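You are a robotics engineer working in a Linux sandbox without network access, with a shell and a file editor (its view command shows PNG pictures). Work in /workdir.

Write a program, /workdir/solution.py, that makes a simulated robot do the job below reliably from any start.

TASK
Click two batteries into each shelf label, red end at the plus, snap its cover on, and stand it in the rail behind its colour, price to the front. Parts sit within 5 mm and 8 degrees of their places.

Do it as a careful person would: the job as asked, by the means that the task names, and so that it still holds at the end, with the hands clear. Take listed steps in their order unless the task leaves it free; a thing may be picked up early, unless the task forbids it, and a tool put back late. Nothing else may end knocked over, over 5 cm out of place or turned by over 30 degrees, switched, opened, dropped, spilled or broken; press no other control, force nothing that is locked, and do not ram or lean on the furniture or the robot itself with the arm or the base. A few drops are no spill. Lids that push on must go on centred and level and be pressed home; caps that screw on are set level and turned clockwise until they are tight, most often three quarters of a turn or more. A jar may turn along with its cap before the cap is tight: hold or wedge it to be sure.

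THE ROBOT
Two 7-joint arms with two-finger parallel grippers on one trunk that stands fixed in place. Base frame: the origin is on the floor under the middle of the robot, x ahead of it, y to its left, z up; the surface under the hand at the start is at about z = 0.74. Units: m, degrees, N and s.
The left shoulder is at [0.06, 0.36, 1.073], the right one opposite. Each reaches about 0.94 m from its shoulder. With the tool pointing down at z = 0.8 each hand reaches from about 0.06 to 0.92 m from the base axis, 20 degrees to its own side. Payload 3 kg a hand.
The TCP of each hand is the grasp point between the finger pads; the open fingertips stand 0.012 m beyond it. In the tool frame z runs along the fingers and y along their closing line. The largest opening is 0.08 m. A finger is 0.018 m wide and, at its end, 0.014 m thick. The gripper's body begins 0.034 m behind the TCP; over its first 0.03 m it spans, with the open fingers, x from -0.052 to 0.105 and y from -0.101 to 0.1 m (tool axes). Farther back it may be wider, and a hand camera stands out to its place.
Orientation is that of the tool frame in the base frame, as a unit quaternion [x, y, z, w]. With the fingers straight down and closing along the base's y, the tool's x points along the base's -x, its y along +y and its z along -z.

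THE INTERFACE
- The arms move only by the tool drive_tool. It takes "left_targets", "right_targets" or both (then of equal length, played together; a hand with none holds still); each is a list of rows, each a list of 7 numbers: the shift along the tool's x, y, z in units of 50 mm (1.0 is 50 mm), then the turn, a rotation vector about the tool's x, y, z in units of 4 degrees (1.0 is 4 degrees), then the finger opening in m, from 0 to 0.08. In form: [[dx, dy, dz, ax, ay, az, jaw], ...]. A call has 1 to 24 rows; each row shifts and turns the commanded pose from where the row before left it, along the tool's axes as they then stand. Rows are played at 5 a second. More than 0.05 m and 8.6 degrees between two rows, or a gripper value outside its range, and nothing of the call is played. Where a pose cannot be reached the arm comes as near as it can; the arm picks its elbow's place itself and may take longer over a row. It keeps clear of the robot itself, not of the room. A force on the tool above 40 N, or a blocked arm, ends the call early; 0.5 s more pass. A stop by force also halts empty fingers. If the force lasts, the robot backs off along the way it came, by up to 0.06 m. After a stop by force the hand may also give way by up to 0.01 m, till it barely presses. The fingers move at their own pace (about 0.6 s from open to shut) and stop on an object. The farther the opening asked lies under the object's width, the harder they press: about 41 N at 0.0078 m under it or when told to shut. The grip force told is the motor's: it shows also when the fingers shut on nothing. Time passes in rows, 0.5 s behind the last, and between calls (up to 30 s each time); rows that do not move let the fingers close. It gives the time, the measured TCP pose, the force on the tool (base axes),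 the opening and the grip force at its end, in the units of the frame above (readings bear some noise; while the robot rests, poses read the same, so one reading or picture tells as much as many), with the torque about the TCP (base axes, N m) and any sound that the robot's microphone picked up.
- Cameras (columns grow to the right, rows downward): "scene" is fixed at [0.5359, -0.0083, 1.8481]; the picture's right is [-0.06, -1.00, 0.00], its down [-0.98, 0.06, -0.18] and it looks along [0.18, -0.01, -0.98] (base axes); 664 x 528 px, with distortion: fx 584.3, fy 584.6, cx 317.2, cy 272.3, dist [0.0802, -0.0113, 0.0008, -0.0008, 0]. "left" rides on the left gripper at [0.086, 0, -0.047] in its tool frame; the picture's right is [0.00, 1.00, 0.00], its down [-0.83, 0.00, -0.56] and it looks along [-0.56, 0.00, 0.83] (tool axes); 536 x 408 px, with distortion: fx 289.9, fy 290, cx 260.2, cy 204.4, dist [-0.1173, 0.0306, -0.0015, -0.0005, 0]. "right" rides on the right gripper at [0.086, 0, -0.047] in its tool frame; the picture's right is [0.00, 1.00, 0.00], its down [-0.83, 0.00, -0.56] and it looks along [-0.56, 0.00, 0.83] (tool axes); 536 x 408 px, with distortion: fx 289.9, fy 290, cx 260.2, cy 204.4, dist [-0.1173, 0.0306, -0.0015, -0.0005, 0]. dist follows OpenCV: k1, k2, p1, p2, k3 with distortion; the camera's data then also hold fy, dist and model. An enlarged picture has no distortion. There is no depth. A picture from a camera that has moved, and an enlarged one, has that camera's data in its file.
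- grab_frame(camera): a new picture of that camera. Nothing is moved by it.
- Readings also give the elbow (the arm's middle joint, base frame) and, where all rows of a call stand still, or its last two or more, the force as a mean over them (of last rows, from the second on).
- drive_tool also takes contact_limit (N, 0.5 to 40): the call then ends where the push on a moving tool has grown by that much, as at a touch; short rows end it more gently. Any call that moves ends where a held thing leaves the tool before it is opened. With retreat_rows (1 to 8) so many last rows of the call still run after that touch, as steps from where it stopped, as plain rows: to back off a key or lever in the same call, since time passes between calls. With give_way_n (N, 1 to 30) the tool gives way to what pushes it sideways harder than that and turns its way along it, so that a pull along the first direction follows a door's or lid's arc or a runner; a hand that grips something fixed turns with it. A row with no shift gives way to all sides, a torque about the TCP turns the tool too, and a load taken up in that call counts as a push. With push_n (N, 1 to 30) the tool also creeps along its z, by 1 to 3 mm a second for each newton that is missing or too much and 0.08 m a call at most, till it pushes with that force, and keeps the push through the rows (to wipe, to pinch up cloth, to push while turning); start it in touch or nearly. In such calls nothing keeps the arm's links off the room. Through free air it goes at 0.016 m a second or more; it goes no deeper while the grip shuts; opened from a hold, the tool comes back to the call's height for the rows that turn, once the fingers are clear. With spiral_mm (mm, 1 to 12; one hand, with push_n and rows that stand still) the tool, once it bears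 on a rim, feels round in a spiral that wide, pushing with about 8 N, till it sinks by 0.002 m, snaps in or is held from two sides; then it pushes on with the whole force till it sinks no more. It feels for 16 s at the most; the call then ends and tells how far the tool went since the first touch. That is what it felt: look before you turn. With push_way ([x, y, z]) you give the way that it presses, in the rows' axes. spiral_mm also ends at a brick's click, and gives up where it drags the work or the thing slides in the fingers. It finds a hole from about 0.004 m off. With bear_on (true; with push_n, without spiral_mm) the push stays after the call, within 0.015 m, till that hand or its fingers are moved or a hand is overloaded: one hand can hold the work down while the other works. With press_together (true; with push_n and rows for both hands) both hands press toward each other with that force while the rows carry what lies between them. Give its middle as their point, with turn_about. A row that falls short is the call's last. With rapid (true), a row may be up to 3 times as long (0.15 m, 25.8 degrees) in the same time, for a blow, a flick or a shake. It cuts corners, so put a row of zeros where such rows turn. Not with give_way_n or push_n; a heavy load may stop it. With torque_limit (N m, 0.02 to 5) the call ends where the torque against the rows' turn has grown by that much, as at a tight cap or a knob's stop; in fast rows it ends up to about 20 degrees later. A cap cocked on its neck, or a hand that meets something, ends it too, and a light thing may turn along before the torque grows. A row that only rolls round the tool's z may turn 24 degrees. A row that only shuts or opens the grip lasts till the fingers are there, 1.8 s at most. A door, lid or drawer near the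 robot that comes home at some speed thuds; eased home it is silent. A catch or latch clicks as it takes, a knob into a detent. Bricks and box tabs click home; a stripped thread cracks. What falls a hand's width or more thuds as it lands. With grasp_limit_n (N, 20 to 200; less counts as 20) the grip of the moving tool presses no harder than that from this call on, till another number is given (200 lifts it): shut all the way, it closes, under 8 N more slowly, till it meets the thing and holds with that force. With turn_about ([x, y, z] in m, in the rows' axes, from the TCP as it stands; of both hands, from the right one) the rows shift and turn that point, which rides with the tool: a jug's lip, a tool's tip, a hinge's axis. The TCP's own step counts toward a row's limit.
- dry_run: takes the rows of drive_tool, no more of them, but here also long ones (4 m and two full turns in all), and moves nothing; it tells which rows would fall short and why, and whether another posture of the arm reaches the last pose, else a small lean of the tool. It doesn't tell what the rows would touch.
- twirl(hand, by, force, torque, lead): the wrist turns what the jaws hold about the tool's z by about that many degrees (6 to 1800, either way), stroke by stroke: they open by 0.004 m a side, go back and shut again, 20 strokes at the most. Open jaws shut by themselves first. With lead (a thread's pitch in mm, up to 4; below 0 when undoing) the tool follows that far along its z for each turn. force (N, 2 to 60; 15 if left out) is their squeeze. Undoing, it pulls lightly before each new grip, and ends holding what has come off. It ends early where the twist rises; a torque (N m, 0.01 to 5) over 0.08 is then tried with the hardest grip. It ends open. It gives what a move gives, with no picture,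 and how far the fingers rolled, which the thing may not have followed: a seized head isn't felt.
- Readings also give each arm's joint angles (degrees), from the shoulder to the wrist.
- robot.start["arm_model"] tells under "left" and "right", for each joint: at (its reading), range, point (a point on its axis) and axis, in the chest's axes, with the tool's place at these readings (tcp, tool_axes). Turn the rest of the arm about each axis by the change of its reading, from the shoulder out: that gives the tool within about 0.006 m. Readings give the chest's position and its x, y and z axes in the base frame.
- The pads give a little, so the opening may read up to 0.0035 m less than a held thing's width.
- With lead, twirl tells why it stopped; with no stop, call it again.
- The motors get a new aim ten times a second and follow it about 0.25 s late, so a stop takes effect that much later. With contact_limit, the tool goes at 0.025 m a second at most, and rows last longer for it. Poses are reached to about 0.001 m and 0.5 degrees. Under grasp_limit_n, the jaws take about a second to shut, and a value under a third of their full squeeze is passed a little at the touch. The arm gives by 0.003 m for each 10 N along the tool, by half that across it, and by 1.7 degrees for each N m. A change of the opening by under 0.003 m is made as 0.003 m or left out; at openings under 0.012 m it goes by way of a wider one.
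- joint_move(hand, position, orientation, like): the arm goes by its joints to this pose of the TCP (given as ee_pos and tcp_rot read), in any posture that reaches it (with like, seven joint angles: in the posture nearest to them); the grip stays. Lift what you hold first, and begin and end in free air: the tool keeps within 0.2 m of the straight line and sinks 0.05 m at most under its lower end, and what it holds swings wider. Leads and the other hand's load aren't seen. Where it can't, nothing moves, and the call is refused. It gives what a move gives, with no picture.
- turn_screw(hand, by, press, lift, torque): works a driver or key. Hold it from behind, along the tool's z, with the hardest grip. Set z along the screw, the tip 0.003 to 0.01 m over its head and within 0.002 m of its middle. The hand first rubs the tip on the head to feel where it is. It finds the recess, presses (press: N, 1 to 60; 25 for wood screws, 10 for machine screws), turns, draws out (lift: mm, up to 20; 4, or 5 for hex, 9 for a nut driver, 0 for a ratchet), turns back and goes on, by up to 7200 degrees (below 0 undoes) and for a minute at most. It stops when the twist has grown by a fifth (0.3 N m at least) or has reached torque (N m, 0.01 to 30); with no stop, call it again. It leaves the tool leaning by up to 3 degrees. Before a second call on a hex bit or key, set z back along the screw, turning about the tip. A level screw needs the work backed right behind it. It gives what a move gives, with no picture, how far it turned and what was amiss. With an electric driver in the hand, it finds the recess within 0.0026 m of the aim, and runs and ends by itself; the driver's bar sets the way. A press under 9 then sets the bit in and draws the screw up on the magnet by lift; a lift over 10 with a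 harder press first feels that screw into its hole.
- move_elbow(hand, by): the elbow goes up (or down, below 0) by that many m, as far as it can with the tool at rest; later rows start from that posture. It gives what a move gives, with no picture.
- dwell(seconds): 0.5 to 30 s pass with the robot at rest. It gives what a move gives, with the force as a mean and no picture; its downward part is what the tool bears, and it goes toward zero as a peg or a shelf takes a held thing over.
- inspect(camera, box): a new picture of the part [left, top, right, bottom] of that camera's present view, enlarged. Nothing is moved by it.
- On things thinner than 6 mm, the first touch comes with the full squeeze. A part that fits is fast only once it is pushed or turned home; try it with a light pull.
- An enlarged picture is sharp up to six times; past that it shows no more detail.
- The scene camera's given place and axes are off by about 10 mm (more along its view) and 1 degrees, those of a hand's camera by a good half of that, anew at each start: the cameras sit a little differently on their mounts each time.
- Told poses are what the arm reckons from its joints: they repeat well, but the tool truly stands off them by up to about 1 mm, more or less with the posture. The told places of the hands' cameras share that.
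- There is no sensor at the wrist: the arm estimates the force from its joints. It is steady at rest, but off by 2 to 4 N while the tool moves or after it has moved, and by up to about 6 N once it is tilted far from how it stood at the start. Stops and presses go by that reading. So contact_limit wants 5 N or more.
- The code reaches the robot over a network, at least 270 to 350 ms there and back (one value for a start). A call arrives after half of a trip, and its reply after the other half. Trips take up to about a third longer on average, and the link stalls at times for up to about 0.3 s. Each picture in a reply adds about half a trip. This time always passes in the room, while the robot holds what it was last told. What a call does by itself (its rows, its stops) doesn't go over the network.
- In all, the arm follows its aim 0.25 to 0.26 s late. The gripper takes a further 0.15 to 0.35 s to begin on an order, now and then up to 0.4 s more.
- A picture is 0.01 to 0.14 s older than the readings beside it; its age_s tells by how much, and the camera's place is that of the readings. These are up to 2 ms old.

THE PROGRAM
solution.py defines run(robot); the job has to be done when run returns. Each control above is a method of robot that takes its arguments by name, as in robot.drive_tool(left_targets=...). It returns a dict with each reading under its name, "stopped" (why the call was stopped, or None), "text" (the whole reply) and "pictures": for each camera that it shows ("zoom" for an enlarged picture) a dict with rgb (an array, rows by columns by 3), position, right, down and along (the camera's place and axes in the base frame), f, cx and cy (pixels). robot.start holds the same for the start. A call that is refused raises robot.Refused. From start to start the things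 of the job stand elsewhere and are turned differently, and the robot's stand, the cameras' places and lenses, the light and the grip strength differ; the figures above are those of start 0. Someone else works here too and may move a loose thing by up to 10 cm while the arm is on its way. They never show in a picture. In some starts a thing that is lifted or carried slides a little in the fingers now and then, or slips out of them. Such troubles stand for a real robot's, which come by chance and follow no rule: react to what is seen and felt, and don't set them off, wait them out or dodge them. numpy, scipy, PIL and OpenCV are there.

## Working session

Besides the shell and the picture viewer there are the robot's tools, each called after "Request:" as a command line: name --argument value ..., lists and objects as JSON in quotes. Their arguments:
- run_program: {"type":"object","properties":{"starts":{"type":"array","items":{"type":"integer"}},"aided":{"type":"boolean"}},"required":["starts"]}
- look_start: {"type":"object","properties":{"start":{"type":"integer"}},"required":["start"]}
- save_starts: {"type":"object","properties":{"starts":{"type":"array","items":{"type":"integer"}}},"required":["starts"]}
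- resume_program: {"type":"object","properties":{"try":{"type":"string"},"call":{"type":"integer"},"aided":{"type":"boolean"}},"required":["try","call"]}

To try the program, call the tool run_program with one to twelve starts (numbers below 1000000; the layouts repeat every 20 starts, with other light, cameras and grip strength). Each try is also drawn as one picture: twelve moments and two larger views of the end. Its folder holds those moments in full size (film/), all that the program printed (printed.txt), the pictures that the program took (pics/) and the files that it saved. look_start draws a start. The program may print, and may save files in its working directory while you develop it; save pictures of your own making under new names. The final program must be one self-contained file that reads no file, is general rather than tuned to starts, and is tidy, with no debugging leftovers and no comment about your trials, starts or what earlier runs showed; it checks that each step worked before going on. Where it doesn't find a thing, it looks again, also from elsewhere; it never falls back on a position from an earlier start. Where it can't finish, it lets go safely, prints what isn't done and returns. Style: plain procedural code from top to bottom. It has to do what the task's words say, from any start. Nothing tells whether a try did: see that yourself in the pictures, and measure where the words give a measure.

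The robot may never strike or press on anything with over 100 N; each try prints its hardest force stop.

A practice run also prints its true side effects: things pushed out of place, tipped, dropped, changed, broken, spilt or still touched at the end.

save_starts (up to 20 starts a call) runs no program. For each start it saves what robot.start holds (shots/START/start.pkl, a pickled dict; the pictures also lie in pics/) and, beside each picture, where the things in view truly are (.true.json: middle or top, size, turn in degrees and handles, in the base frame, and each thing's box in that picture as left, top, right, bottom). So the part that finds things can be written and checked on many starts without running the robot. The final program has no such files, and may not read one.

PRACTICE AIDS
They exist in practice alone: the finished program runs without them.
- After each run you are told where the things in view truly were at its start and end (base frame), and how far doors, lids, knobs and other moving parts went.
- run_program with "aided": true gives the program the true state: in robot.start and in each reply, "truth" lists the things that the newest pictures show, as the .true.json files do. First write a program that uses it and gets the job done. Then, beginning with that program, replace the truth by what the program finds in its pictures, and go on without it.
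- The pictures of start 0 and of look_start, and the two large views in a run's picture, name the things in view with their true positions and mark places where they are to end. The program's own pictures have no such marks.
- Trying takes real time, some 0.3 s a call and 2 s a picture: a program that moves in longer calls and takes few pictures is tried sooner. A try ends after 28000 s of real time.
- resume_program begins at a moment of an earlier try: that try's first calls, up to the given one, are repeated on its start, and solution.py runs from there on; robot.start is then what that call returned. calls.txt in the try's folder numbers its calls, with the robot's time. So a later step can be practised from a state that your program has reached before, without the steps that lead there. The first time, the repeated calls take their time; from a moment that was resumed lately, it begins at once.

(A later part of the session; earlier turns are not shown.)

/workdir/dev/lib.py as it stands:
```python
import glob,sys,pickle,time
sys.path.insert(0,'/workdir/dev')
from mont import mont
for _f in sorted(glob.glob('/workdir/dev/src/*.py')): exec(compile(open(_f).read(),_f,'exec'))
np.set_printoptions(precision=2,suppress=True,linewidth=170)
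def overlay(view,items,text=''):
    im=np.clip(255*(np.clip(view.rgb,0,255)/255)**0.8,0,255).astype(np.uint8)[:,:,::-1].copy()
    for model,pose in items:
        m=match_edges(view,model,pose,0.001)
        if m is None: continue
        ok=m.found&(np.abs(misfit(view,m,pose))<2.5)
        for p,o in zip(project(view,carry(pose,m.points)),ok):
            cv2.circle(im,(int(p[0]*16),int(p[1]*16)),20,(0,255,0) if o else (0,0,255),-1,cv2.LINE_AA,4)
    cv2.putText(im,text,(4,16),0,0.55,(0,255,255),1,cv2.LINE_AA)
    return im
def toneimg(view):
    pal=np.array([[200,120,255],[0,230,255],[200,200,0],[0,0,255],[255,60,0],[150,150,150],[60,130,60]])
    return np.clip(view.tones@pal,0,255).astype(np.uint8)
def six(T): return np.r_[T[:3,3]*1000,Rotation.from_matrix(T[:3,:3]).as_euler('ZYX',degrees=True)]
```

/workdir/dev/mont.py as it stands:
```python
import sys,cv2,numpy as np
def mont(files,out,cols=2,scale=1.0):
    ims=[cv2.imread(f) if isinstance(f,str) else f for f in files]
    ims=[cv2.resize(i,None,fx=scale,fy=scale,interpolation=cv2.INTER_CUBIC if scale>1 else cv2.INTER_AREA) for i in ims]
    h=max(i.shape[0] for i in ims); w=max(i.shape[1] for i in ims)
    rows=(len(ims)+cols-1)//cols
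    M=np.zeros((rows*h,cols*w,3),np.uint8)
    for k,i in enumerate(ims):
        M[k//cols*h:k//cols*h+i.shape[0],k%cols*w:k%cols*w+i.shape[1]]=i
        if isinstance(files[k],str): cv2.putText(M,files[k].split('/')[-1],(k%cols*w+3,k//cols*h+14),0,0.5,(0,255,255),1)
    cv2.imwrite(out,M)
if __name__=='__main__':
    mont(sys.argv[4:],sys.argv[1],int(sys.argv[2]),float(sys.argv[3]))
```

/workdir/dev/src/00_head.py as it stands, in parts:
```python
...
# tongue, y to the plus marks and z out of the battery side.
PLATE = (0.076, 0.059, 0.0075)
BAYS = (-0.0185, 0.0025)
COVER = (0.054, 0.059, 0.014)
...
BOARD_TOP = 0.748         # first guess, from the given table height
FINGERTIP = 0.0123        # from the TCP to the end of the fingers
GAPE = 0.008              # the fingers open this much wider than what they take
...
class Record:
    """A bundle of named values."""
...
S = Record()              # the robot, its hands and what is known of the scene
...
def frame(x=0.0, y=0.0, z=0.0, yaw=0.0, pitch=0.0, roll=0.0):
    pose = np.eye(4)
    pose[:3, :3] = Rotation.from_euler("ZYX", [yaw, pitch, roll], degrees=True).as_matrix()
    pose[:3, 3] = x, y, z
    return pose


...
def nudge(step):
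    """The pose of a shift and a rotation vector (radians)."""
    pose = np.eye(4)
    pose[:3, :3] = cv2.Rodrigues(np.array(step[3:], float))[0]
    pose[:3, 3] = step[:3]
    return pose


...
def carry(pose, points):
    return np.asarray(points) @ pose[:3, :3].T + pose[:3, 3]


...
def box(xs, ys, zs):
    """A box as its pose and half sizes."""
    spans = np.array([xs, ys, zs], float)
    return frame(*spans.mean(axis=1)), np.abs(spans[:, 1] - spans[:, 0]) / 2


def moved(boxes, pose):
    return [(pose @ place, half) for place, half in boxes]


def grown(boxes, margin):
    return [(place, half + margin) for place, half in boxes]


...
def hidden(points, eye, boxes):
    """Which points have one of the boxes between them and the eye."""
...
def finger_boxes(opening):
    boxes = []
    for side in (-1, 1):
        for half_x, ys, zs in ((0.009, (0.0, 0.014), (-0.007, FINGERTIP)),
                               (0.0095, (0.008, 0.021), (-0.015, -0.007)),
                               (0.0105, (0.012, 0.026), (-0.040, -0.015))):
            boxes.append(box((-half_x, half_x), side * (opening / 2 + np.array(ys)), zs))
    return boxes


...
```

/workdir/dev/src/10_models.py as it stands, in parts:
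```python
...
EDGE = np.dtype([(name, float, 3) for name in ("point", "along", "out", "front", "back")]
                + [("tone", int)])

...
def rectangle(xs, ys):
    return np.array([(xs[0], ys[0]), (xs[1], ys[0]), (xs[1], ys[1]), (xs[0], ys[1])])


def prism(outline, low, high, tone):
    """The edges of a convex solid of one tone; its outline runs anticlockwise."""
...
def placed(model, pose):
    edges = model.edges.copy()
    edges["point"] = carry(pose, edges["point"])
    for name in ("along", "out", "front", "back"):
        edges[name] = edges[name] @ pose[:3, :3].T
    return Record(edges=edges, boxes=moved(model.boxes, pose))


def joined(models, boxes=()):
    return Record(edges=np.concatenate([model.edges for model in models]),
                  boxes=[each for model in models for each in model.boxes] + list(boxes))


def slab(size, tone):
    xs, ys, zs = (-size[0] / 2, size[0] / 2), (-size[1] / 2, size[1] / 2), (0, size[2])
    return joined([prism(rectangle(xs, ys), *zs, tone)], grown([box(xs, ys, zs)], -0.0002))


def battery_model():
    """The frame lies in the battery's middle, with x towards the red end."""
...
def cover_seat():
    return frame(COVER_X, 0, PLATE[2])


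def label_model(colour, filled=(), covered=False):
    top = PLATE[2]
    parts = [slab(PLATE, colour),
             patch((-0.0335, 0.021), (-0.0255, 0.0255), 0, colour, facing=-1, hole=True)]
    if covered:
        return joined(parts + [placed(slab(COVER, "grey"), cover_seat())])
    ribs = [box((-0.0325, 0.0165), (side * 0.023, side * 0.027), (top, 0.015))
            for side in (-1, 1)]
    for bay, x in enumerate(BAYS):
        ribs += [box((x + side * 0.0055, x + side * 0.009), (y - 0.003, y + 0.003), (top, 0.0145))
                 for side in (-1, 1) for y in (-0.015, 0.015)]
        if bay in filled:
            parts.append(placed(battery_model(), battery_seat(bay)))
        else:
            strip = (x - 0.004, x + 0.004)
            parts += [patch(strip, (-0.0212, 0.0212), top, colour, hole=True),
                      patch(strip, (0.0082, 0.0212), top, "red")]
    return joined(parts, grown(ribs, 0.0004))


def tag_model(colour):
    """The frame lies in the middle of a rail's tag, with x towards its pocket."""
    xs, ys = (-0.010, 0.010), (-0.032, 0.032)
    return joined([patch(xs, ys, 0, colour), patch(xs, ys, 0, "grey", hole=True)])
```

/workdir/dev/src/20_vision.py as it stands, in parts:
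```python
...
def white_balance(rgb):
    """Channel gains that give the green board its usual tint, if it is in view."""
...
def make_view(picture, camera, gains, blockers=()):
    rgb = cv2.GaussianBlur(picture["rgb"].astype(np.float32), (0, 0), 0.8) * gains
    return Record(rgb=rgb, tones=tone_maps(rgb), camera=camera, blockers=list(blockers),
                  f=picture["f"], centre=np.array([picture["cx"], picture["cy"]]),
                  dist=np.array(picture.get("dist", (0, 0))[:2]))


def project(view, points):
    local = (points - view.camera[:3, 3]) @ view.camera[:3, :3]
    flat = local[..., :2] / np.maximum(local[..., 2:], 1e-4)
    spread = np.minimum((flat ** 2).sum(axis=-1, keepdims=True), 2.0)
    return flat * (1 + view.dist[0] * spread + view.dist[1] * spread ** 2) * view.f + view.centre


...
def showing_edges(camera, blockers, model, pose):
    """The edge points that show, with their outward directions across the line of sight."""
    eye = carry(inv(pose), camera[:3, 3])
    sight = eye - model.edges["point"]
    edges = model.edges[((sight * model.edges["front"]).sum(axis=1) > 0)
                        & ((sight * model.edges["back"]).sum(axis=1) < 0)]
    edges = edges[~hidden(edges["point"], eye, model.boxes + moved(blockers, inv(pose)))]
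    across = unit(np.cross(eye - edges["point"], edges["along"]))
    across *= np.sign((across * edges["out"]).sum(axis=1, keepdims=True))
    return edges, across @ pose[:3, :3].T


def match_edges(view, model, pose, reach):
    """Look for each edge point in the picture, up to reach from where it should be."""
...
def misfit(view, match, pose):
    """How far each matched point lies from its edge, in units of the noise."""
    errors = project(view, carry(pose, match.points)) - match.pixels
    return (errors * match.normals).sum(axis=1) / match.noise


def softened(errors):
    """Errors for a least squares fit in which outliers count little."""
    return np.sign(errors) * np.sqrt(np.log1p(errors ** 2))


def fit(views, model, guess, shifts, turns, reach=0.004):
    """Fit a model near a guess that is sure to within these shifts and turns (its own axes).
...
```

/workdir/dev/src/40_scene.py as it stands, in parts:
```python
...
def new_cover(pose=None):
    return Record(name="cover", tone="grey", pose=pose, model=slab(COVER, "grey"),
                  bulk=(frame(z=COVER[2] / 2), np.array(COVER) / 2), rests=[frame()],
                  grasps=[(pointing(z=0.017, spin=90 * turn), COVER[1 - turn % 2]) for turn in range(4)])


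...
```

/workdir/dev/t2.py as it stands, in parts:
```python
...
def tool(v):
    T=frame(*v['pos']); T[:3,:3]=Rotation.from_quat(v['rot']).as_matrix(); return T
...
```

```bash
cd /workdir; d=runs/011_start13; cut -c1-200 $d/log.txt | tail -n +151 | grep -v "^      " | grep -v "press z" | head -70
```

```text
[206 360s]   closed right yellow label 0.0592
[210 373s]   * joint_move [] None []
[210 373s] == stand_in_rail yellow label
[213 379s] look 39 right q [ 52.  38. -30. 108.  24.  30.   9.]
[213 379s]   load yellow label change [-0.9 -0.1 -0.   0.   0.1  0.2] [ 672.7 -100.   827.7  151.    89.9  151.2] err [-0.8 -1.   0.7] trueyaw 90.0 tilt 90 [0.82] w 0.0588
[213 379s]   sight yellow tag [ 649.  -101.   762.7    0.7    0.     0. ] err [-3.  -0.7  3.2] trueyaw -90.0 tilt 0 [1.0]
[216 384s]   * drive_tool ['right_targets'] stopped in row 4 (right hand): the force on the tool changed by as much as was asked; the commanded pose now lies on the row's line, as far along as the too
[216 384s]   feel short 12.5 off [ -2.5   0.1 -12.2  -0.3   0.1   0. ] F -0.7
[216 384s] !! SETBACK the yellow label does not go into its pocket [1.0]
[216 384s] == recover 
[223 397s]   feel short -0.3 off [ 0.   0.1  0.4  0.2 -0.2 -0.2] F -2.0
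[225 399s] == survey 
[228 407s] look 40 left q [ -9. -13.  35. 151.  12.  41.  -3.]
[230 409s] look 41 left q [ -0.  14.  47. 126. -15.  46.  36.]
[233 416s] look 42 right q [-10. -17.  26. 155.  11.  40.  27.]
[235 419s] look 43 right q [-23. -14.   6. 155.   3.  40.   1.]
[235 419s] scene board [[410.0, 750.0], [-525.0, 330.0]] 
[235 419s] == hand_over yellow label
[238 430s] look 44 left q [  9.  31.  30. 123. -28.  33. -36.]
[240 432s] look 45 left q [  9.  35.  30. 116. -28.  36. -39.]
[240 432s]   sight yellow label [527.7   8.8 748.6  84.2   0.    0. ] err [-0.3 -0.2  1.1] trueyaw 174.0 tilt 0 [0.73, 0.94, 0.62, 0.42, 0.73]
[246 441s]   feel short -0.6 off [0.3 0.5 0.6 0.3 0.3 0. ] F -0.6
[247 443s]   closed left yellow label 0.0588
[251 452s] look 46 right q [  20.   10.    7.  133.   76.   41. -126.]
[255 459s]   feel short -0.1 off [-0.2  0.7  0.1  0.1  0.1 -0. ] F -2.1
[256 461s]   closed right yellow label 0.0592
[260 474s]   * joint_move [] None []
[260 474s] == stand_in_rail yellow label
[263 480s] look 47 right q [ 52.  37. -29. 108.  24.  30.   9.]
[263 480s]   load yellow label change [-0.7  0.  -0.1  0.1  0.  -0. ] [671.5 -97.9 830.  106.3  89.7 106.3] err [-0.   0.1  1.9] trueyaw 90.0 tilt 90 [0.8] w 0.0592
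[263 480s]   sight yellow tag [ 649.3 -100.2  763.9    0.6    0.     0. ] err [-2.7  0.1  4.4] trueyaw -90.0 tilt 0 [1.0]
[267 486s]   feel short 0.2 off [-0.2 -0.2 -0.2  0.  -0.  -0.2] F -0.1
[270 489s] look 48 right q [ 53.  33. -30. 110.  22.  31.  10.]
[270 489s]   sight yellow tag [ 648.6 -100.7  763.5    1.2    0.     0. ] err [-2.4 -0.1  4. ] trueyaw -90.0 tilt 0 [1.0]
[270 489s] !! SETBACK the yellow label does not stand as it should [1.0, 0.62]
[270 489s] == recover 
[271 491s] == survey 
[273 496s]   * joint_move [] None []
[275 498s] look 49 left q [-18.  -9.  35. 147.   8.  40.  11.]
[277 501s] look 50 left q [ -4.  12.  44. 127. -12.  45.  48.]
[280 508s] look 51 right q [ 27.  -6.  -8. 146.  -1.  40.  20.]
[282 511s] look 52 right q [ 13. -10. -22. 150.  -7.  40.  -4.]
[282 511s] scene board [[410.0, 750.0], [-525.0, 325.0]] 
[284 520s] look 53 right q [ 32.  26.  -8. 126.   8.  27.  17.]
[286 522s] look 54 right q [ 34.  28.  -7. 122.   7.  30.  21.]
[286 522s]   sight teal label [ 534.5 -100.4  750.6    0.8    0.     0. ] err [-1.5 -0.4  3.1] trueyaw 90.0 tilt 0 [0.96]
[292 531s]   feel short 0.5 off [-0.1  0.7 -0.5 -0.  -0.3  0.3] F -0.3
[293 533s]   closed right teal label 0.0577
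[296 538s] look 55 right q [ 21.  28.   9. 123.  -9.  30. -53.]
[296 538s]   load teal label change [-0.8 -0.4  0.7  0.   0.4 -0.2] [551.1 -74.8 803.1  89.7   0.6   0.1] err [ 0.1 -0.7  2.6] trueyaw 179.0 tilt 1 [0.98] w 0.0577
[301 546s]   feel short 0.7 off [ 0.4 -0.  -0.7  0.2 -0.1 -0.2] F 0.8
[303 549s] == add_battery teal label
[306 557s] look 56 left q [ -2.  25.  25. 129. -22.  30. -50.]
[308 559s] look 57 left q [ -2.  30.  24. 121. -22.  33. -52.]
[308 559s]   sight battery [582.5 161.5 763.4 -89.3   3.2   0. ] err [-0.5  1.5  2.4] trueyaw -90.0 tilt 11 [0.89]
[312 565s]   feel short -0.4 off [ 0.   0.2  0.4  0.   0.1 -0.1] F 1.3
[313 567s]   closed left battery 0.0092
[316 572s] look 58 left q [  16.   49.   38.   92.  -39.   58. -111.]
[316 572s]   load battery change [-1.4 -0.2  0.6 -0.  -2.4  0. ] [ 522.9 -118.8  822.  -179.5   -2.3   -7. ] err [-0.1  0.2  1. ] trueyaw -179.0 tilt 4 [0.77] w 0.0092
[316 572s]   sight teal label [ 549.8 -100.2  749.    89.4    0.     0. ] err [-0.2 -0.2  1.5] trueyaw 179.0 tilt 0 [0.97]
[320 578s]   feel short -0.3 off [-0.6  0.3  0.2  0.1  0.3  0.2] F -0.3
[327 588s]   feel short -0.3 off [-0.3 -0.3  0.3 -0.   0.3  0.2] F -0.3
[333 594s]   * drive_tool ['left_targets'] None ['heard: snap']
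[337 598s] look 59 left q [  10.   47.   41.   98.  -39.   50. -112.]
[337 598s]   sight teal label [549.1 -99.4 748.8  89.5   0.    0. ] err [0.1 0.6 1.3] trueyaw 179.0 tilt 0 [0.97]
[337 598s] == add_battery teal label
[339 602s] look 60 left q [-14.  21.  25. 136. -20.  26. -60.]
[341 604s] look 61 left q [-13.  26.  24. 128. -21.  30. -62.]
[341 604s]   sight battery [583.  260.1 762.1  90.3   0.    0. ] err [-0.   0.1  1.1] trueyaw 90.0 tilt 11 [0.89]
[345 610s]   feel short 0.3 off [ 0.5  0.4 -0.3 -0.1  0.   0.2] F 1.1
```

```bash
cd /workdir/dev; cat >> lib.py <<'E'
def ld(run,n):
    import os
    d=glob.glob('/workdir/runs/%03d_*'%run)[0]; v=pickle.load(open(d+'/v%03d.pkl'%n,'rb')); S.board_top=v['top']; S.board=v['board']
    view=make_view(v['pic'],v['tool']@v['mount'],v['gains'],grown(moved(finger_boxes(v['width']),v['tool']),0.0015))
    view.tool=v['tool']; view.d=v; view.things={}
    for k,p in v['things']: view.things.setdefault(k,p)
    return view
def crop(im,view,pts,pad=25,size=420):
    p=project(view,np.asarray(pts)); c=(p.min(0)+p.max(0))/2; r=(p.max(0)-p.min(0)).max()/2+pad
    M=np.array([[size/2/r,0,size/2-c[0]*size/2/r],[0,size/2/r,size/2-c[1]*size/2/r]])
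    return cv2.warpAffine(im,M,(size,size),flags=cv2.INTER_CUBIC),M
def zoomed(view,items,text='',size=420):
    im=np.clip(255*(np.clip(view.d['pic']['rgb'],0,255)/255)**0.8,0,255).astype(np.uint8)[:,:,::-1].copy()
    im,M=crop(im,view,np.vstack([carry(p,m.edges['point']) for m,p in items]),12,size)
    for model,pose in items:
        m=match_edges(view,model,pose,0.001)
        if m is None: continue
        ok=m.found&(np.abs(misfit(view,m,pose))<2.5)
        for p,o in zip(project(view,carry(pose,m.points))@M[:,:2].T+M[:,2],ok):
            cv2.circle(im,(int(p[0]*16),int(p[1]*16)),18,(0,255,0) if o else (0,0,255),-1,cv2.LINE_AA,4)
    cv2.putText(im,text,(4,16),0,0.55,(0,255,255),1,cv2.LINE_AA)
    return im
E
cat > t4.py <<'E'
from lib import *
ims=[]
for n,name,M in [(5,'teal label',label_model('teal')),(16,'yellow label',label_model('yellow')),(20,'yellow label',label_model('yellow')),(29,'yellow label',label_model('yellow',covered=True)),(30,'yellow label',label_model('yellow',covered=True)),(31,'yellow label',label_model('yellow',covered=True))]:
    v=ld(11,n)
    if n==5: v.camera=v.tool@ld(11,16).d['mount']; name='pink label'; M=label_model('pink')
    p,q=fit([v],M,v.things[name],(.01,.01,.01),(1,1,5),0.008); print(n,six(p),q); ims.append(zoomed(v,[(M,p)],str(n)))
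v=ld(11,20); M=battery_model(); p=v.tool@v.d['hold']; ims.append(zoomed(v,[(M,p)],'20'))
v=ld(11,19); p,q=fit([v],M,frame(.503,.16,.761,90),(.01,.01,.01),(1,1,5),0.004); print(six(p)); ims.append(zoomed(v,[(M,p)],'19'))
mont(ims,'../m1.png',4,1)
print(v.d['pic'].keys(),v.d['pic']['dist'],v.d['pic']['f'],v.d['pic']['fy'])
E
python3 t4.py
```

```text
5 [ 536.04 -210.34  749.29    0.79   -0.1    -0.24] 0.95
16 [535.25   9.51 749.89   0.83   0.05   0.05] 0.9887640449438202
20 [530.37  17.31 749.48  89.57   0.56   0.55] 0.9830508474576272
29 [530.36  16.93 749.85  90.56   0.1   -0.03] 1.0
30 [530.7   16.68 748.67  90.2    0.03  -0.18] 0.7865853658536586
31 [529.43  16.73 748.83  90.04  -0.23  -0.2 ] 0.950354609929078
[502.95 158.72 759.69  90.24  -0.05   0.02]
dict_keys(['position', 'right', 'down', 'along', 'f', 'cx', 'cy', 'fy', 'dist', 'model', 'age_s', 'rgb']) [-0.12  0.03 -0.   -0.    0.  ] 289.9 290.0
```

View /workdir/m1.png

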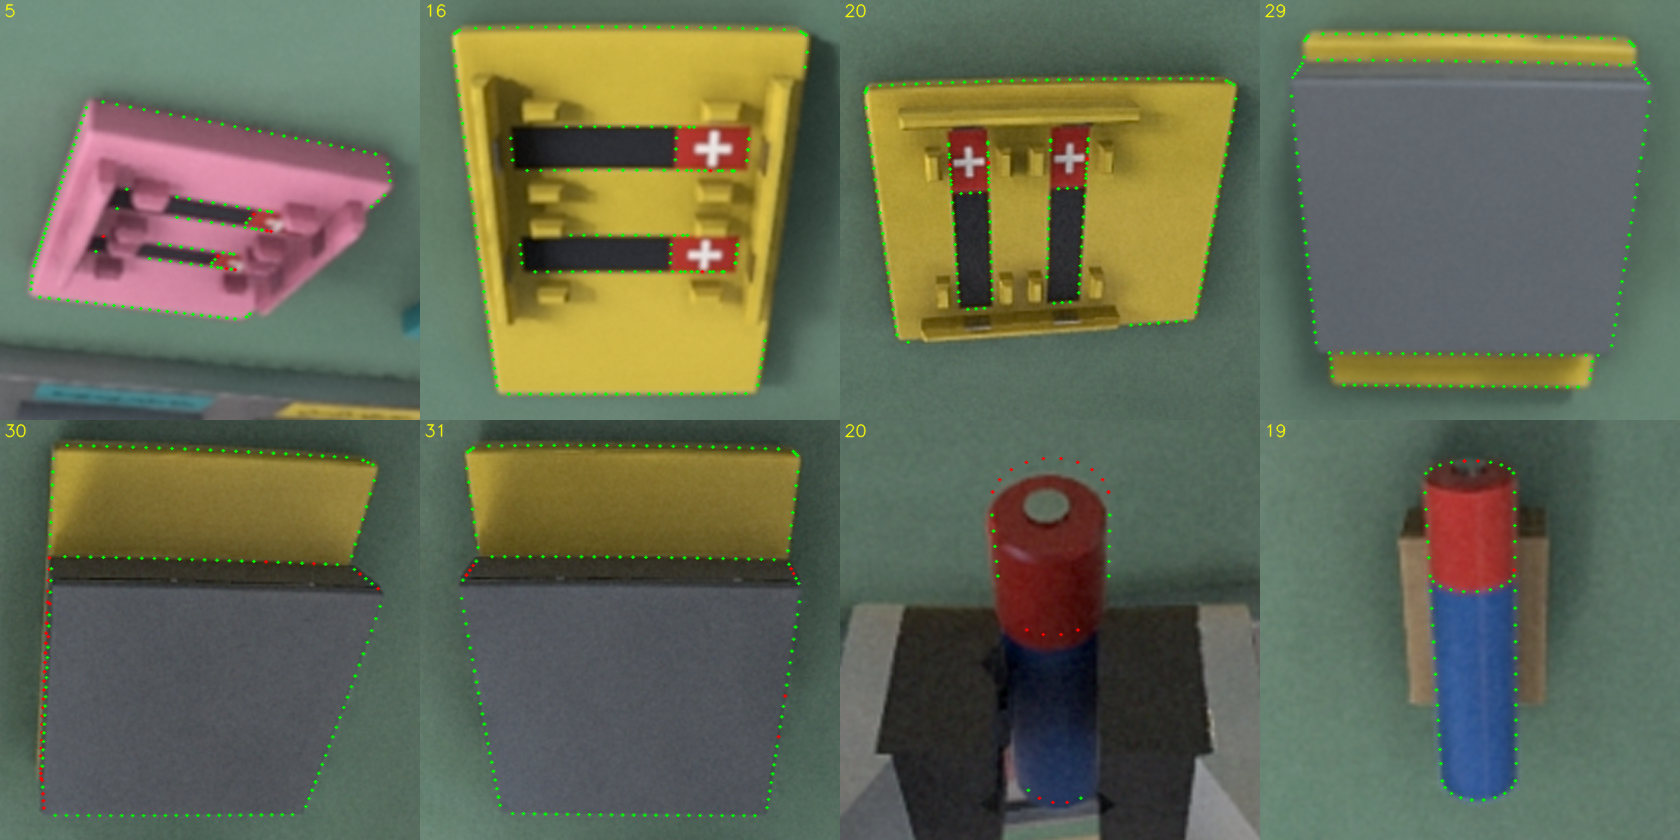

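```bash
cd /workdir/dev; cat > t5.py <<'E'
from lib import *
print('zoom mount',six(np.load('mount13.npy')))
def ba(ns,name,M,extra=(),lin=False):
    obs=[]; 
    for n in ns:
        v=ld(11,n); mount=ld(11,16 if v.d['hand']=='right' else 20).d['mount']; v.camera=v.tool@mount
        if lin: v.rgb=(v.rgb/255)**2.2*255
        p,q=fit([v],M,v.things[name],(.01,.01,.01),(2,2,5),0.012); obs.append((v,match_edges(v,M,p,0.001))); f0=v.f
    def err(x):
        o=[x[12:]*[0 if k in extra else 1e6 for k in('grow','f')]]
        for v,m in obs:
            v.camera=v.tool@mount@nudge(x[:6]); v.f=f0*(1+x[13])
            o.append(softened((misfit(v,m,p@nudge(x[6:12]))+x[12]*1e3/m.noise)[m.found]))
        return np.concatenate(o)
    s=least_squares(err,np.zeros(14),x_scale=1e-3); x=s.x
    print(extra,lin,'mount',six(mount@nudge(x[:6])),'label',six(p@nudge(x[6:12])),'grow %.2f f %.4f rms %.3f'%(x[12]*1e3,x[13],np.std(s.fun)))
for ns,name,c in((range(5,10),'pink label','pink'),(range(10,15),'yellow label','yellow')):
    for ex,lin in(((),0),(('grow',),0),(('grow','f'),0),((),1),(('grow',),1)): ba(ns,name,label_model(c),ex,lin)
E
python3 t5.py
```

```text
zoom mount [ 84.69  -3.14 -51.27  89.55   0.4  -34.85]
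() 0 mount [ 84.55  -3.61 -53.33  89.12   0.28 -34.54] label [ 536.04 -210.36  749.12    0.81   -0.2    -0.03] grow 0.00 f -0.0000 rms 0.645
('grow',) 0 mount [ 84.76  -3.75 -53.56  89.02   0.26 -34.57] label [ 536.03 -210.34  749.17    0.93   -0.19   -0.1 ] grow 0.16 f -0.0000 rms 0.635
('grow', 'f') 0 mount [ 83.2   -3.64 -51.3   89.06   0.26 -34.57] label [ 536.04 -210.35  749.19    0.86   -0.22   -0.1 ] grow 0.17 f -0.0181 rms 0.631
() 1 mount [ 85.26  -4.23 -53.79  88.77   0.31 -34.67] label [ 536.05 -210.33  749.14    1.19   -0.25   -0.02] grow -0.00 f -0.0000 rms 0.706
('grow',) 1 mount [ 85.02  -4.02 -53.55  88.92   0.31 -34.64] label [ 536.07 -210.36  749.1     1.02   -0.26    0.04] grow -0.17 f -0.0000 rms 0.710
() 0 mount [ 80.67   3.65 -47.6   89.65   0.53 -34.64] label [535.95   9.89 749.05   0.09   0.27   0.01] grow 0.00 f -0.0000 rms 0.531
('grow',) 0 mount [ 80.68   3.64 -47.6   89.65   0.54 -34.64] label [535.95   9.9  749.05   0.1    0.27   0.01] grow 0.01 f -0.0000 rms 0.531
('grow', 'f') 0 mount [ 79.39   3.5  -45.78  89.64   0.6  -34.64] label [535.95   9.89 749.09   0.09   0.23   0.01] grow 0.02 f -0.0151 rms 0.525
() 1 mount [ 81.03   3.52 -47.88  89.52   0.5  -34.69] label [535.93   9.94 749.02   0.23   0.39   0.03] grow -0.00 f -0.0000 rms 0.605
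('grow',) 1 mount [ 80.58   3.64 -47.48  89.61   0.51 -34.62] label [535.94   9.88 749.     0.13   0.34   0.04] grow -0.27 f -0.0000 rms 0.600
```

```bash
cd /workdir/dev; cat > t6.py <<'E'
from lib import *
S.board_top=0.748
V=pickle.load(open('/workdir/runs/004_start13/views.pkl','rb'))
def tool(v):
    T=frame(*v['pos']); T[:3,:3]=Rotation.from_quat(v['rot']).as_matrix(); return T
mount=np.load('mount13.npy'); g=white_balance(V[0]['pic']['rgb'])
def vz(i):
    v=make_view(V[i]['pic'],tool(V[i])@mount,g,grown(moved(finger_boxes(0.08),tool(V[i])),0.0015)); v.tool=tool(V[i]); return v
def vn(n):
    v=ld(11,n); v.camera=v.tool@mount; return v
def study(title,obs,basis,freemount=False):
    ms=[]
    for v,M,P in obs:
        p,q=fit([v],M,P,(.01,.01,.01),(2,2,5),0.006)
        if q>0.5: m=match_edges(v,M,p,0.001); ms.append((v,m,P,np.array(list(basis(m.points).values()))))
    names=list(basis(np.zeros((1,3))))
    def err(x):
        o=[x[:6]*(1 if freemount else 1e6),x[6:12]*[1,1,1,1e6,1e6,1],x[12:]*10]
        for v,m,P,B in ms:
            v.camera=v.tool@mount@nudge(x[:6]); mm=Record(**vars(m)); mm.points=m.points+np.tensordot(x[12:],B,1)
            o.append(softened(misfit(v,mm,P@nudge(x[6:12]))[m.found]))
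        return np.concatenate(o)
    s=least_squares(err,np.zeros(12+len(names)),x_scale=1e-3); x=s.x
    print(title,len(ms),'mount',six(mount@nudge(x[:6])),'shift',x[6:9]*1e3,{k:round(float(a*1e3),2) for k,a in zip(names,x[12:])},'rms %.2f'%np.std(s.fun))
X,Y,Z=np.eye(3)
def lb(P):
    x,y,z=P.T; outer=(abs(abs(x)-.038)<1e-5)|(abs(abs(y)-.0295)<1e-5); s=~outer; o=lambda w,a:np.outer(w,a)
    bx=np.where(x<-0.008,BAYS[0],BAYS[1])
    return dict(L=o((abs(abs(x)-.038)<1e-5)*np.sign(x),X),W=o((abs(abs(y)-.0295)<1e-5)*np.sign(y),Y),T=o(outer&(z>0.007),Z),sz=o(s,Z),b0=o(s&(x<-.008),X),b1=o(s&(x>-.008),X),
        half=o(s*(abs(abs(x-bx)-.004)<1e-5)*np.sign(x-bx),X),red=o(s&(abs(y-.0082)<1e-5),Y),end=o(s*(abs(abs(y)-.0212)<1e-5)*np.sign(y),Y))
M=label_model('teal')
study('zoom',[(vz(i),M,frame(.536,-.1,.748)) for i in range(11)],lb,True)
study('native',[(vn(i),label_model('pink'),frame(.536,-.21,.748)) for i in range(5,10)]+[(vn(i),label_model('yellow'),frame(.536,.01,.748)) for i in (15,16)]+[(vn(i),M,frame(.536,-.1,.748)) for i in (53,54)],lb,True)
def tb(P):
    x,y,z=P.T; o=lambda w,a:np.outer(w,a); return dict(L=o(x/.01,X),W=o(y/.032,Y))
study('tag',[(vz(i),tag_model('yellow'),frame(.652,-.1,.760)) for i in range(17,23)],tb)
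study('tagn',[(vn(i),tag_model('yellow'),frame(.652,-.1,.760)) for i in (3,39,15,16,17,53,54)],tb)
def cb(P):
    x,y,z=P.T; o=lambda w,a:np.outer(w,a); return dict(L=o(x/.027,X),W=o(y/.0295,Y),T=o(z/.014,Z))
study('cover',[(vz(i),slab(COVER,'grey'),frame(.493,-.36,.748)) for i in (15,16)]+[(vn(i),slab(COVER,'grey'),frame(.493,-.36,.748)) for i in (26,27,4)],cb)
mount=ld(11,20).d['mount']; g=white_balance(V[23]['pic']['rgb'])
def bb(P):
    x,y,z=P.T; o=lambda w,a:np.outer(w,a); return dict(blue=o(x<-.0219,X),red=o(x>.0219,X),mid=o(abs(x-.0095)<1e-5,X),R=(P*[0,1,1])/.00525)
study('bat',[(vz(i),battery_model(),frame(.503,.16,.761,90)) for i in range(23,28)],bb,True)
study('batn',[(vn(i),battery_model(),frame(.503,.16,.761,90)) for i in (18,19,1,2,10,11,12)]+[(vn(i),battery_model(),frame(.503,.26,.761,-90)) for i in (22,23)],bb)
E
python3 t6.py
```

```text
zoom 11 mount [ 82.98  -2.78 -50.68  89.79   0.41 -34.44] shift [-0.03  0.2   0.83] {'L': -0.23, 'W': -0.17, 'T': -0.91, 'sz': -0.28, 'b0': 0.06, 'b1': 0.05, 'half': -0.02, 'red': -0.23, 'end': -0.18} rms 0.55
native 9 mount [ 82.54  -2.62 -50.42  90.01   0.41 -34.46] shift [ 0.08 -0.34  1.17] {'L': -0.71, 'W': -0.57, 'T': -0.34, 'sz': -0.35, 'b0': 0.24, 'b1': 0.11, 'half': -0.16, 'red': -0.16, 'end': -0.07} rms 0.59
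tag 6 mount [ 84.69  -3.14 -51.27  89.55   0.4  -34.85] shift [-0.26  0.18  0.72] {'L': 0.11, 'W': 0.27} rms 0.61
tagn 5 mount [ 84.69  -3.14 -51.27  89.55   0.4  -34.85] shift [-2.19  0.6   1.59] {'L': 0.19, 'W': 0.11} rms 0.89
cover 5 mount [ 84.69  -3.14 -51.27  89.55   0.4  -34.85] shift [-0.07  0.1   0.1 ] {'L': -0.0, 'W': -0.13, 'T': 0.02} rms 0.82
bat 5 mount [ 83.77   4.41 -49.44  89.77   0.33 -35.18] shift [49.   -0.14  0.99] {'blue': -49.67, 'red': -49.21, 'mid': -49.39, 'R': -0.01} rms 0.36
batn 8 mount [ 80.68   3.67 -47.58  89.66   0.53 -34.65] shift [ 2.57 -0.    0.57] {'blue': -2.85, 'red': -3.46, 'mid': -3.31, 'R': -0.16} rms 0.84
```

```bash
cd /workdir; python3 - <<'E'
import pickle,cv2,numpy as np,sys
sys.path.insert(0,'dev')
from mont import mont
V=pickle.load(open('runs/004_start13/views.pkl','rb'))
ims=[V[i]['pic']['rgb'][:,:,::-1].copy() for i in (0,2,8)]+[cv2.imread('runs/008_start13/pics/%s_zoom.png'%k) for k in ('175','185','224')]
mont(ims,'m1.png',3,1.1)
E
```

```text
(no output)
```

View /workdir/m1.png

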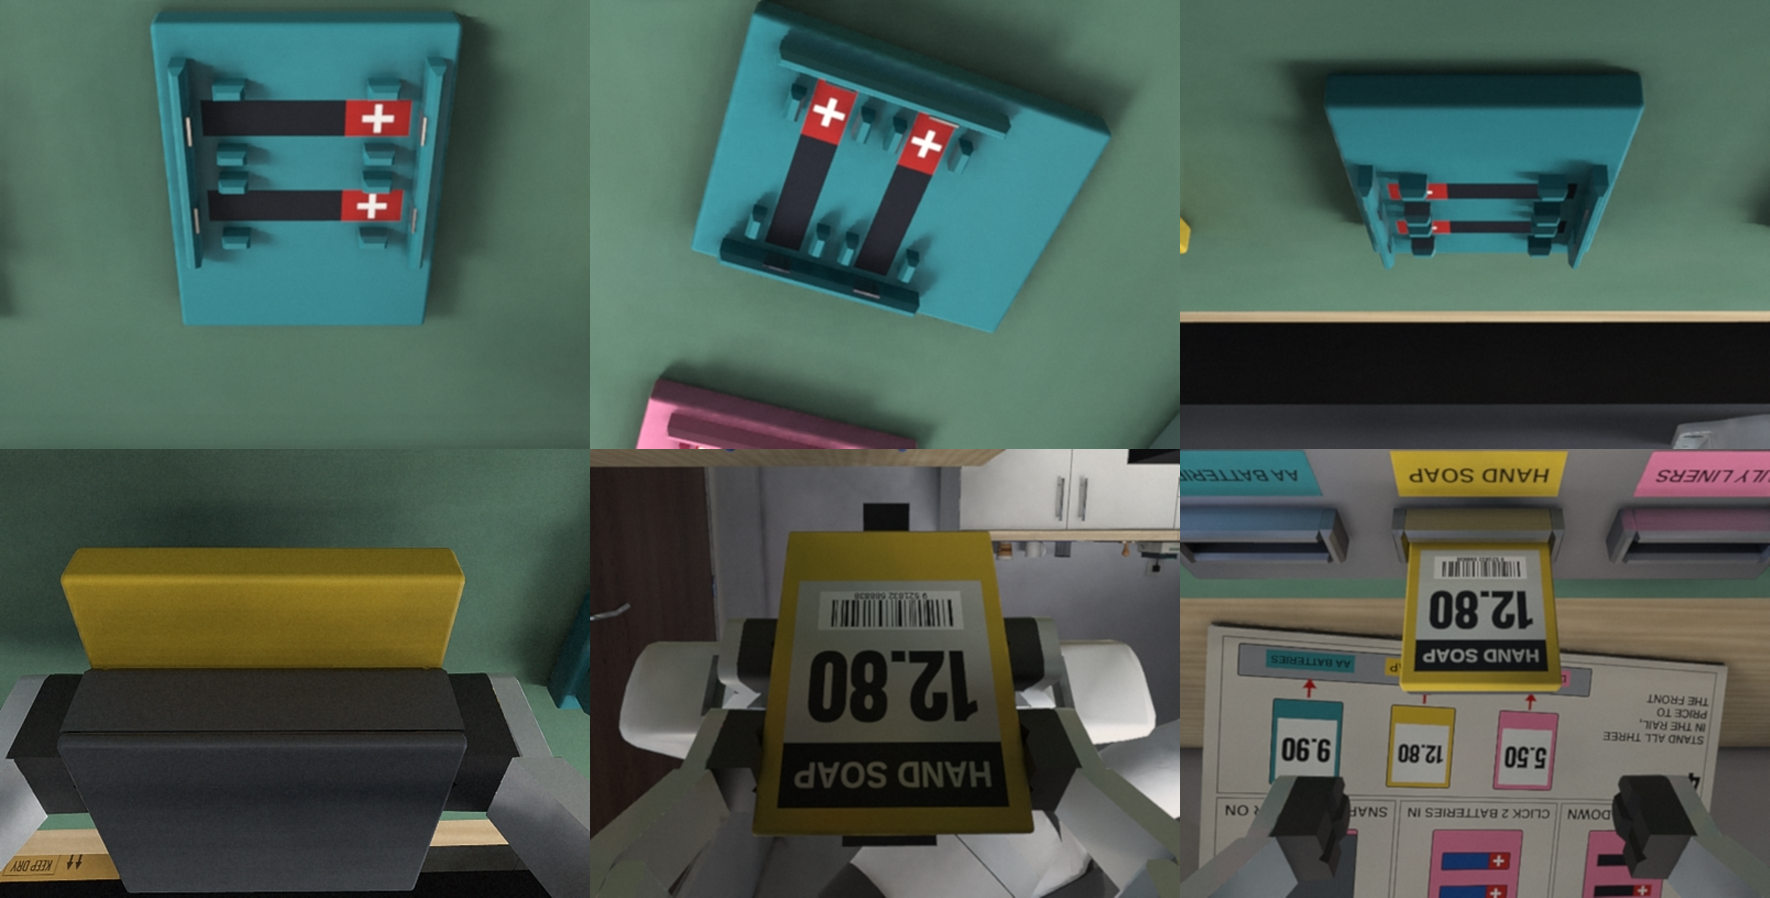

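```bash
cd /workdir/dev; python3 - <<'E'
def sub(p,*pairs):
    s=open(p).read()
    for a,b in zip(pairs[::2],pairs[1::2]):
        assert a in s,(p,a); s=s.replace(a,b)
    open(p,'w').write(s)
open('ed.py','w').write('''def sub(p,*pairs):
    p='/workdir/dev/'+p; s=open(p).read()
    for a,b in zip(pairs[::2],pairs[1::2]):
        assert s.count(a)==1,(p,s.count(a),a); s=s.replace(a,b)
    open(p,'w').write(s)
def cut(p,start,end,new):
    p='/workdir/dev/'+p; s=open(p).read(); a=s.index(start); b=s.index(end,a+1) if end else len(s)
    open(p,'w').write(s[:a]+new+s[b:])
''')
sub('src/00_head.py','PLATE = (0.076, 0.059, 0.0075)','PLATE = (0.076, 0.059, 0.008)','FINGERTIP = 0.0123 ','FINGERTIP = 0.012  ')
sub('src/10_models.py','+ [("tone", int)])','+ [("tone", int), ("rounding", float)])',
'''def slab(size, tone):
    xs, ys, zs = (-size[0] / 2, size[0] / 2), (-size[1] / 2, size[1] / 2), (0, size[2])
    return joined([prism(rectangle(xs, ys), *zs, tone)], grown([box(xs, ys, zs)], -0.0002))
''','''def slab(size, tone, rounding):
    x, y, top = size[0] / 2 - rounding, size[1] / 2 - rounding, size[2] - rounding
    model = prism(rectangle((-x, x), (-y, y)), rounding, top, tone)
    model.edges["rounding"] = rounding
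    model.boxes = grown([box((-x, x), (-y, y), (rounding, top))], 0.6 * rounding)
    return model


def cover_model():
    return slab(COVER, "grey", RC)
''','slab(PLATE, colour),','slab(PLATE, colour, RP),','placed(slab(COVER, "grey"), cover_seat())','placed(cover_model(), cover_seat())')
sub('src/40_scene.py','model=slab(COVER, "grey")','model=cover_model()')
sub('src/20_vision.py','''    edges = edges[~hidden(edges["point"], eye, model.boxes + moved(blockers, inv(pose)))]
''','','''    return edges, across @ pose[:3, :3].T
''','''    edges["point"] += across * edges["rounding"][:, None]
    seen = ~hidden(edges["point"], eye, model.boxes + moved(blockers, inv(pose)))
    return edges[seen], across[seen] @ pose[:3, :3].T
''')
s=open('t6.py').read()
a=s.index("M=label_model('teal')")
s=s[:a].replace("outer=(abs(abs(x)-.038)<1e-5)|(abs(abs(y)-.0295)<1e-5)","outer=(abs(x)>.0365)|(abs(y)>.028)").replace("(abs(abs(x)-.038)<1e-5)","(abs(x)>.0365)").replace("(abs(abs(y)-.0295)<1e-5)","(abs(y)>.028)").replace("z>0.007","z>0.006")+'''
RC=0.0005
for RP in (0.0008,0.0012,0.0016):
  M=label_model('teal'); print(RP)
  Z_=[(vz(i),M,frame(.536,-.1,.748)) for i in range(11)]; N_=[(vn(i),label_model('pink'),frame(.536,-.21,.748)) for i in range(5,10)]+[(vn(i),label_model('yellow'),frame(.536,.01,.748)) for i in (15,16)]+[(vn(i),M,frame(.536,-.1,.748)) for i in (53,54)]
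  for b in (lb,lambda P:dict(no=0*P)):
    study('zoom',Z_,b,True); study('native',N_,b,True)
'''
open('t7.py','w').write(s)
E
python3 t7.py
```

```text
Traceback (most recent call last):
  File "/workdir/dev/t7.py", line 34, in <module>
    M=label_model('teal'); print(RP)
  File "/workdir/dev/src/10_models.py", line 94, in label_model
    parts = [slab(PLATE, colour, RP),
                                 ^^
NameError: name 'RP' is not defined
```

```bash
cd /workdir/dev; sed -i "1s/.*/exec(open('lib.py').read())/" t7.py; python3 t7.py
```

```text
0.0008
zoom 11 mount [ 83.14  -2.77 -50.68  89.79   0.4  -34.48] shift [-0.02  0.2   0.42] {'L': -0.13, 'W': -0.08, 'T': -0.6, 'sz': -0.36, 'b0': 0.04, 'b1': 0.04, 'half': -0.02, 'red': -0.22, 'end': -0.16} rms 0.53
native 9 mount [ 82.49  -2.77 -50.33  89.96   0.45 -34.45] shift [ 0.16 -0.3   0.85] {'L': -0.56, 'W': -0.4, 'T': -0.34, 'sz': -0.53, 'b0': 0.16, 'b1': 0.02, 'half': -0.16, 'red': -0.25, 'end': -0.19} rms 0.59
zoom 11 mount [ 84.22  -2.56 -50.9   89.79   0.31 -34.76] shift [-0.01  0.19  0.06] {'no': 0.0} rms 0.57
native 9 mount [ 83.15  -2.71 -52.53  89.95   0.41 -34.39] shift [ 0.08 -0.11  1.06] {'no': 0.0} rms 0.71
0.0012
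zoom 11 mount [ 83.17  -2.76 -50.71  89.78   0.39 -34.49] shift [-0.01  0.2   0.24] {'L': -0.08, 'W': -0.03, 'T': -0.23, 'sz': -0.2, 'b0': 0.03, 'b1': 0.03, 'half': -0.02, 'red': -0.22, 'end': -0.16} rms 0.51
native 9 mount [ 82.49  -2.77 -50.24  89.95   0.45 -34.45] shift [ 0.18 -0.3   0.6 ] {'L': -0.51, 'W': -0.36, 'T': -0.02, 'sz': -0.35, 'b0': 0.13, 'b1': -0.0, 'half': -0.16, 'red': -0.24, 'end': -0.19} rms 0.58
zoom 11 mount [ 83.81  -2.59 -50.78  89.8    0.33 -34.67] shift [0.   0.18 0.1 ] {'no': 0.0} rms 0.54
native 9 mount [ 82.83  -2.74 -52.16  89.92   0.4  -34.3 ] shift [ 0.14 -0.18  0.83] {'no': 0.0} rms 0.69
0.0016
zoom 11 mount [ 83.25  -2.75 -50.74  89.79   0.39 -34.51] shift [-0.01  0.2   0.07] {'L': -0.02, 'W': 0.03, 'T': 0.14, 'sz': -0.02, 'b0': 0.02, 'b1': 0.03, 'half': -0.02, 'red': -0.22, 'end': -0.15} rms 0.51
native 9 mount [ 82.49  -2.72 -50.16  89.96   0.43 -34.47] shift [ 0.21 -0.31  0.41] {'L': -0.48, 'W': -0.32, 'T': 0.33, 'sz': -0.18, 'b0': 0.11, 'b1': -0.02, 'half': -0.17, 'red': -0.23, 'end': -0.19} rms 0.58
zoom 11 mount [ 83.08  -2.69 -50.76  89.81   0.37 -34.45] shift [0.01 0.15 0.03] {'no': 0.0} rms 0.53
native 9 mount [ 82.47  -2.79 -51.81  89.89   0.39 -34.19] shift [ 0.2  -0.25  0.61] {'no': 0.0} rms 0.69
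```

```bash
cd /workdir/dev; python3 - <<'E'
from ed import *
sub('src/10_models.py','slab(PLATE, colour, RP)','slab(PLATE, colour, 0.0015)','"grey", RC)','"grey", 0.0005)','(-0.0212, 0.0212)','(-0.021, 0.021)','(0.0082, 0.0212)','(0.008, 0.021)')
E
cat > t8.py <<'E'
exec(open('lib.py').read())
mount=frame(.0831,-.0027,-.0507,89.8,0.39,-34.47); np.save('mount13.npy',mount)
L={'pink':frame(.536,-.21,.748),'teal':frame(.536,-.1,.748),'yellow':frame(.536,.01,.748)}
ms=[]
for n in (3,4,5,6,7,8,9,15,16):
    v=ld(11,n); v.camera=v.tool@mount
    for c,P in L.items():
        M=label_model(c); p,q=fit([v],M,P,(.01,.01,.01),(2,2,5),0.006)
        if q>0.7:
            m=match_edges(v,M,p,0.001); ms.append((v,m,P)); e=misfit(v,m,P)[m.found]*m.noise
            print(n,c,round(q,2),project(v,P[:3,3]).round(),six(inv(P)@p),'mean grow px %.2f'%e.mean())
f0,c0,d0=v.f,v.centre.copy(),v.dist.copy(); print(f0,c0,v.d['pic']['dist'])
for free in ([],[0],[1],[1,0],[0,2,3],[0,1,2,3],[0,1,2,3,4]):
  for fm in (0,1):
    w=np.full(5,1e6); w[free]=0
    def err(x):
        o=[x[:6]*(1 if fm else 1e6),x[6:11]*w]
        for v,m,P in ms:
            v.camera=v.tool@mount@nudge(x[:6]); v.f=f0*(1+x[7]); v.centre=c0+x[8:10]*1e3; v.dist=d0+[x[10]*10,0]
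            o.append(softened((misfit(v,m,frame(*x[11:14])@P)+x[6]*1e3/m.noise)[m.found]))
        return np.concatenate(o)
    s=least_squares(err,np.zeros(14),x_scale=1e-3); x=s.x
    print(free,six(mount@nudge(x[:6])),'grow,f,cx,cy,k1',x[6:11]*1e3,'shift',x[11:]*1e3,'%.3f'%np.std(s.fun))
E
python3 t8.py
```

```text
3 pink 0.94 [236. 173.] [ 1.58  0.13 -1.78  0.46 -0.36 -0.5 ] mean grow px 0.08
3 teal 0.94 [348. 174.] [ 2.58  2.05 -4.18  0.29 -0.9   0.78] mean grow px 0.36
3 yellow 0.89 [451. 175.] [ 1.41  3.17 -2.94  0.27 -0.69  0.27] mean grow px 0.28
4 pink 0.87 [448. 175.] [ 1.54  3.2  -2.93  0.23 -0.78  0.24] mean grow px 0.14
5 pink 0.96 [260. 190.] [ 0.92  0.21 -0.04  0.27 -0.09  0.17] mean grow px 0.05
5 teal 0.87 [410. 213.] [-1.17 -1.54  0.66 -0.12 -0.27  0.12] mean grow px -0.34
5 yellow 0.93 [506. 228.] [-0.24 -0.02  0.17  0.19 -0.22 -0.05] mean grow px 0.07
6 pink 0.96 [260. 187.] [ 0.1  -0.18 -0.24  0.24 -0.02 -0.12] mean grow px -0.22
6 teal 0.83 [266. 303.] [-0.3   0.28 -0.9   0.26  0.19  0.02] mean grow px -0.05
6 yellow 0.82 [269. 363.] [-0.83 -0.27 -0.85  0.4   0.29 -0.43] mean grow px -0.04
7 pink 0.94 [265. 188.] [ 0.8   0.88 -0.73 -0.04 -0.52  0.46] mean grow px 0.04
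7 teal 0.77 [358. 227.] [ 1.09  2.06 -1.    0.56  0.17  1.05] mean grow px 0.17
7 yellow 0.79 [405. 247.] [ 0.52  3.78 -0.93  0.34 -0.17 -0.15] mean grow px 0.28
8 pink 0.95 [258. 190.] [ 0.72 -0.59 -0.63  0.16 -0.43  0.14] mean grow px 0.05
8 teal 0.98 [472. 223.] [ 0.01  0.3  -0.26 -0.07 -0.47  0.06] mean grow px -0.08
9 pink 0.97 [264. 185.] [ 1.58 -1.33 -2.17  0.12 -1.67  0.01] mean grow px 0.33
9 teal 0.91 [419.  10.] [-0.01  0.3  -0.17  0.18 -0.55 -0.14] mean grow px 0.14
15 teal 0.91 [112. 157.] [ 0.92 -1.8  -1.57  0.69 -1.25  1.52] mean grow px 0.83
15 yellow 0.99 [351. 158.] [ 0.03  0.13 -0.39  0.22 -0.57  0.34] mean grow px -0.11
16 teal 0.72 [ 30. 156.] [ 1.32 -1.02 -1.52  4.61  0.1   4.65] mean grow px 1.26
16 yellow 0.99 [263. 153.] [ 0.19 -0.02 -0.16  0.23 -0.19  0.01] mean grow px -0.05
289.9 [260.2 204.4] [-0.12  0.03 -0.   -0.    0.  ]
[] [ 83.1   -2.7  -50.7   89.8    0.39 -34.47] grow,f,cx,cy,k1 [ 0.  0.  0. -0.  0.] shift [0.   0.01 0.07] 0.852
[] [ 82.86  -2.24 -51.39  90.02   0.24 -34.43] grow,f,cx,cy,k1 [ 0. -0. -0.  0.  0.] shift [ 0.25 -0.13  0.55] 0.774
[0] [ 83.1   -2.7  -50.7   89.8    0.39 -34.47] grow,f,cx,cy,k1 [ 0.05  0.    0.   -0.    0.  ] shift [0.01 0.03 0.05] 0.846
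[0] [ 82.93  -2.17 -51.5   90.03   0.23 -34.44] grow,f,cx,cy,k1 [ 0.1 -0.  -0.   0.   0. ] shift [ 0.23 -0.07  0.61] 0.760
[1] [ 83.1   -2.7  -50.7   89.8    0.39 -34.47] grow,f,cx,cy,k1 [ 0.    0.71  0.   -0.    0.  ] shift [0.03 0.01 0.03] 0.851
[1] [ 82.32  -2.04 -50.71  90.06   0.18 -34.4 ] grow,f,cx,cy,k1 [ 0.   -5.78 -0.    0.    0.  ] shift [ 0.27 -0.11  0.54] 0.766
[1, 0] [ 83.1   -2.7  -50.7   89.8    0.39 -34.47] grow,f,cx,cy,k1 [ 0.05  0.49  0.   -0.    0.  ] shift [0.03 0.03 0.02] 0.846
[1, 0] [ 82.44  -2.01 -50.87  90.06   0.18 -34.42] grow,f,cx,cy,k1 [ 0.09 -5.13 -0.    0.    0.  ] shift [ 0.25 -0.06  0.59] 0.755
[0, 2, 3] [ 83.1   -2.7  -50.7   89.8    0.39 -34.47] grow,f,cx,cy,k1 [ 0.03 -0.    0.6  -0.2   0.  ] shift [ 0.15 -0.22  0.1 ] 0.816
[0, 2, 3] [ 82.97  -2.26 -51.62  90.11   0.15 -34.8 ] grow,f,cx,cy,k1 [ 0.1  -0.   -0.74  1.94  0.  ] shift [ 0.2  -0.09  0.58] 0.755
[0, 1, 2, 3] [ 83.1   -2.7  -50.7   89.8    0.39 -34.47] grow,f,cx,cy,k1 [ 0.03 -0.03  0.6  -0.2   0.  ] shift [ 0.15 -0.22  0.1 ] 0.816
[0, 1, 2, 3] [ 82.5   -2.15 -51.02  90.16   0.05 -34.56] grow,f,cx,cy,k1 [ 0.09 -4.76 -1.1   0.77  0.  ] shift [ 0.22 -0.09  0.6 ] 0.752
[0, 1, 2, 3, 4] [ 83.1   -2.7  -50.7   89.8    0.39 -34.47] grow,f,cx,cy,k1 [ 0.04 -1.29  0.6  -0.18  0.34] shift [ 0.15 -0.23  0.08] 0.813
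[0, 1, 2, 3, 4] [ 82.51  -2.17 -51.04  90.16   0.06 -34.55] grow,f,cx,cy,k1 [ 0.09 -5.06 -1.06  0.76  0.12] shift [ 0.22 -0.1   0.61] 0.751
```

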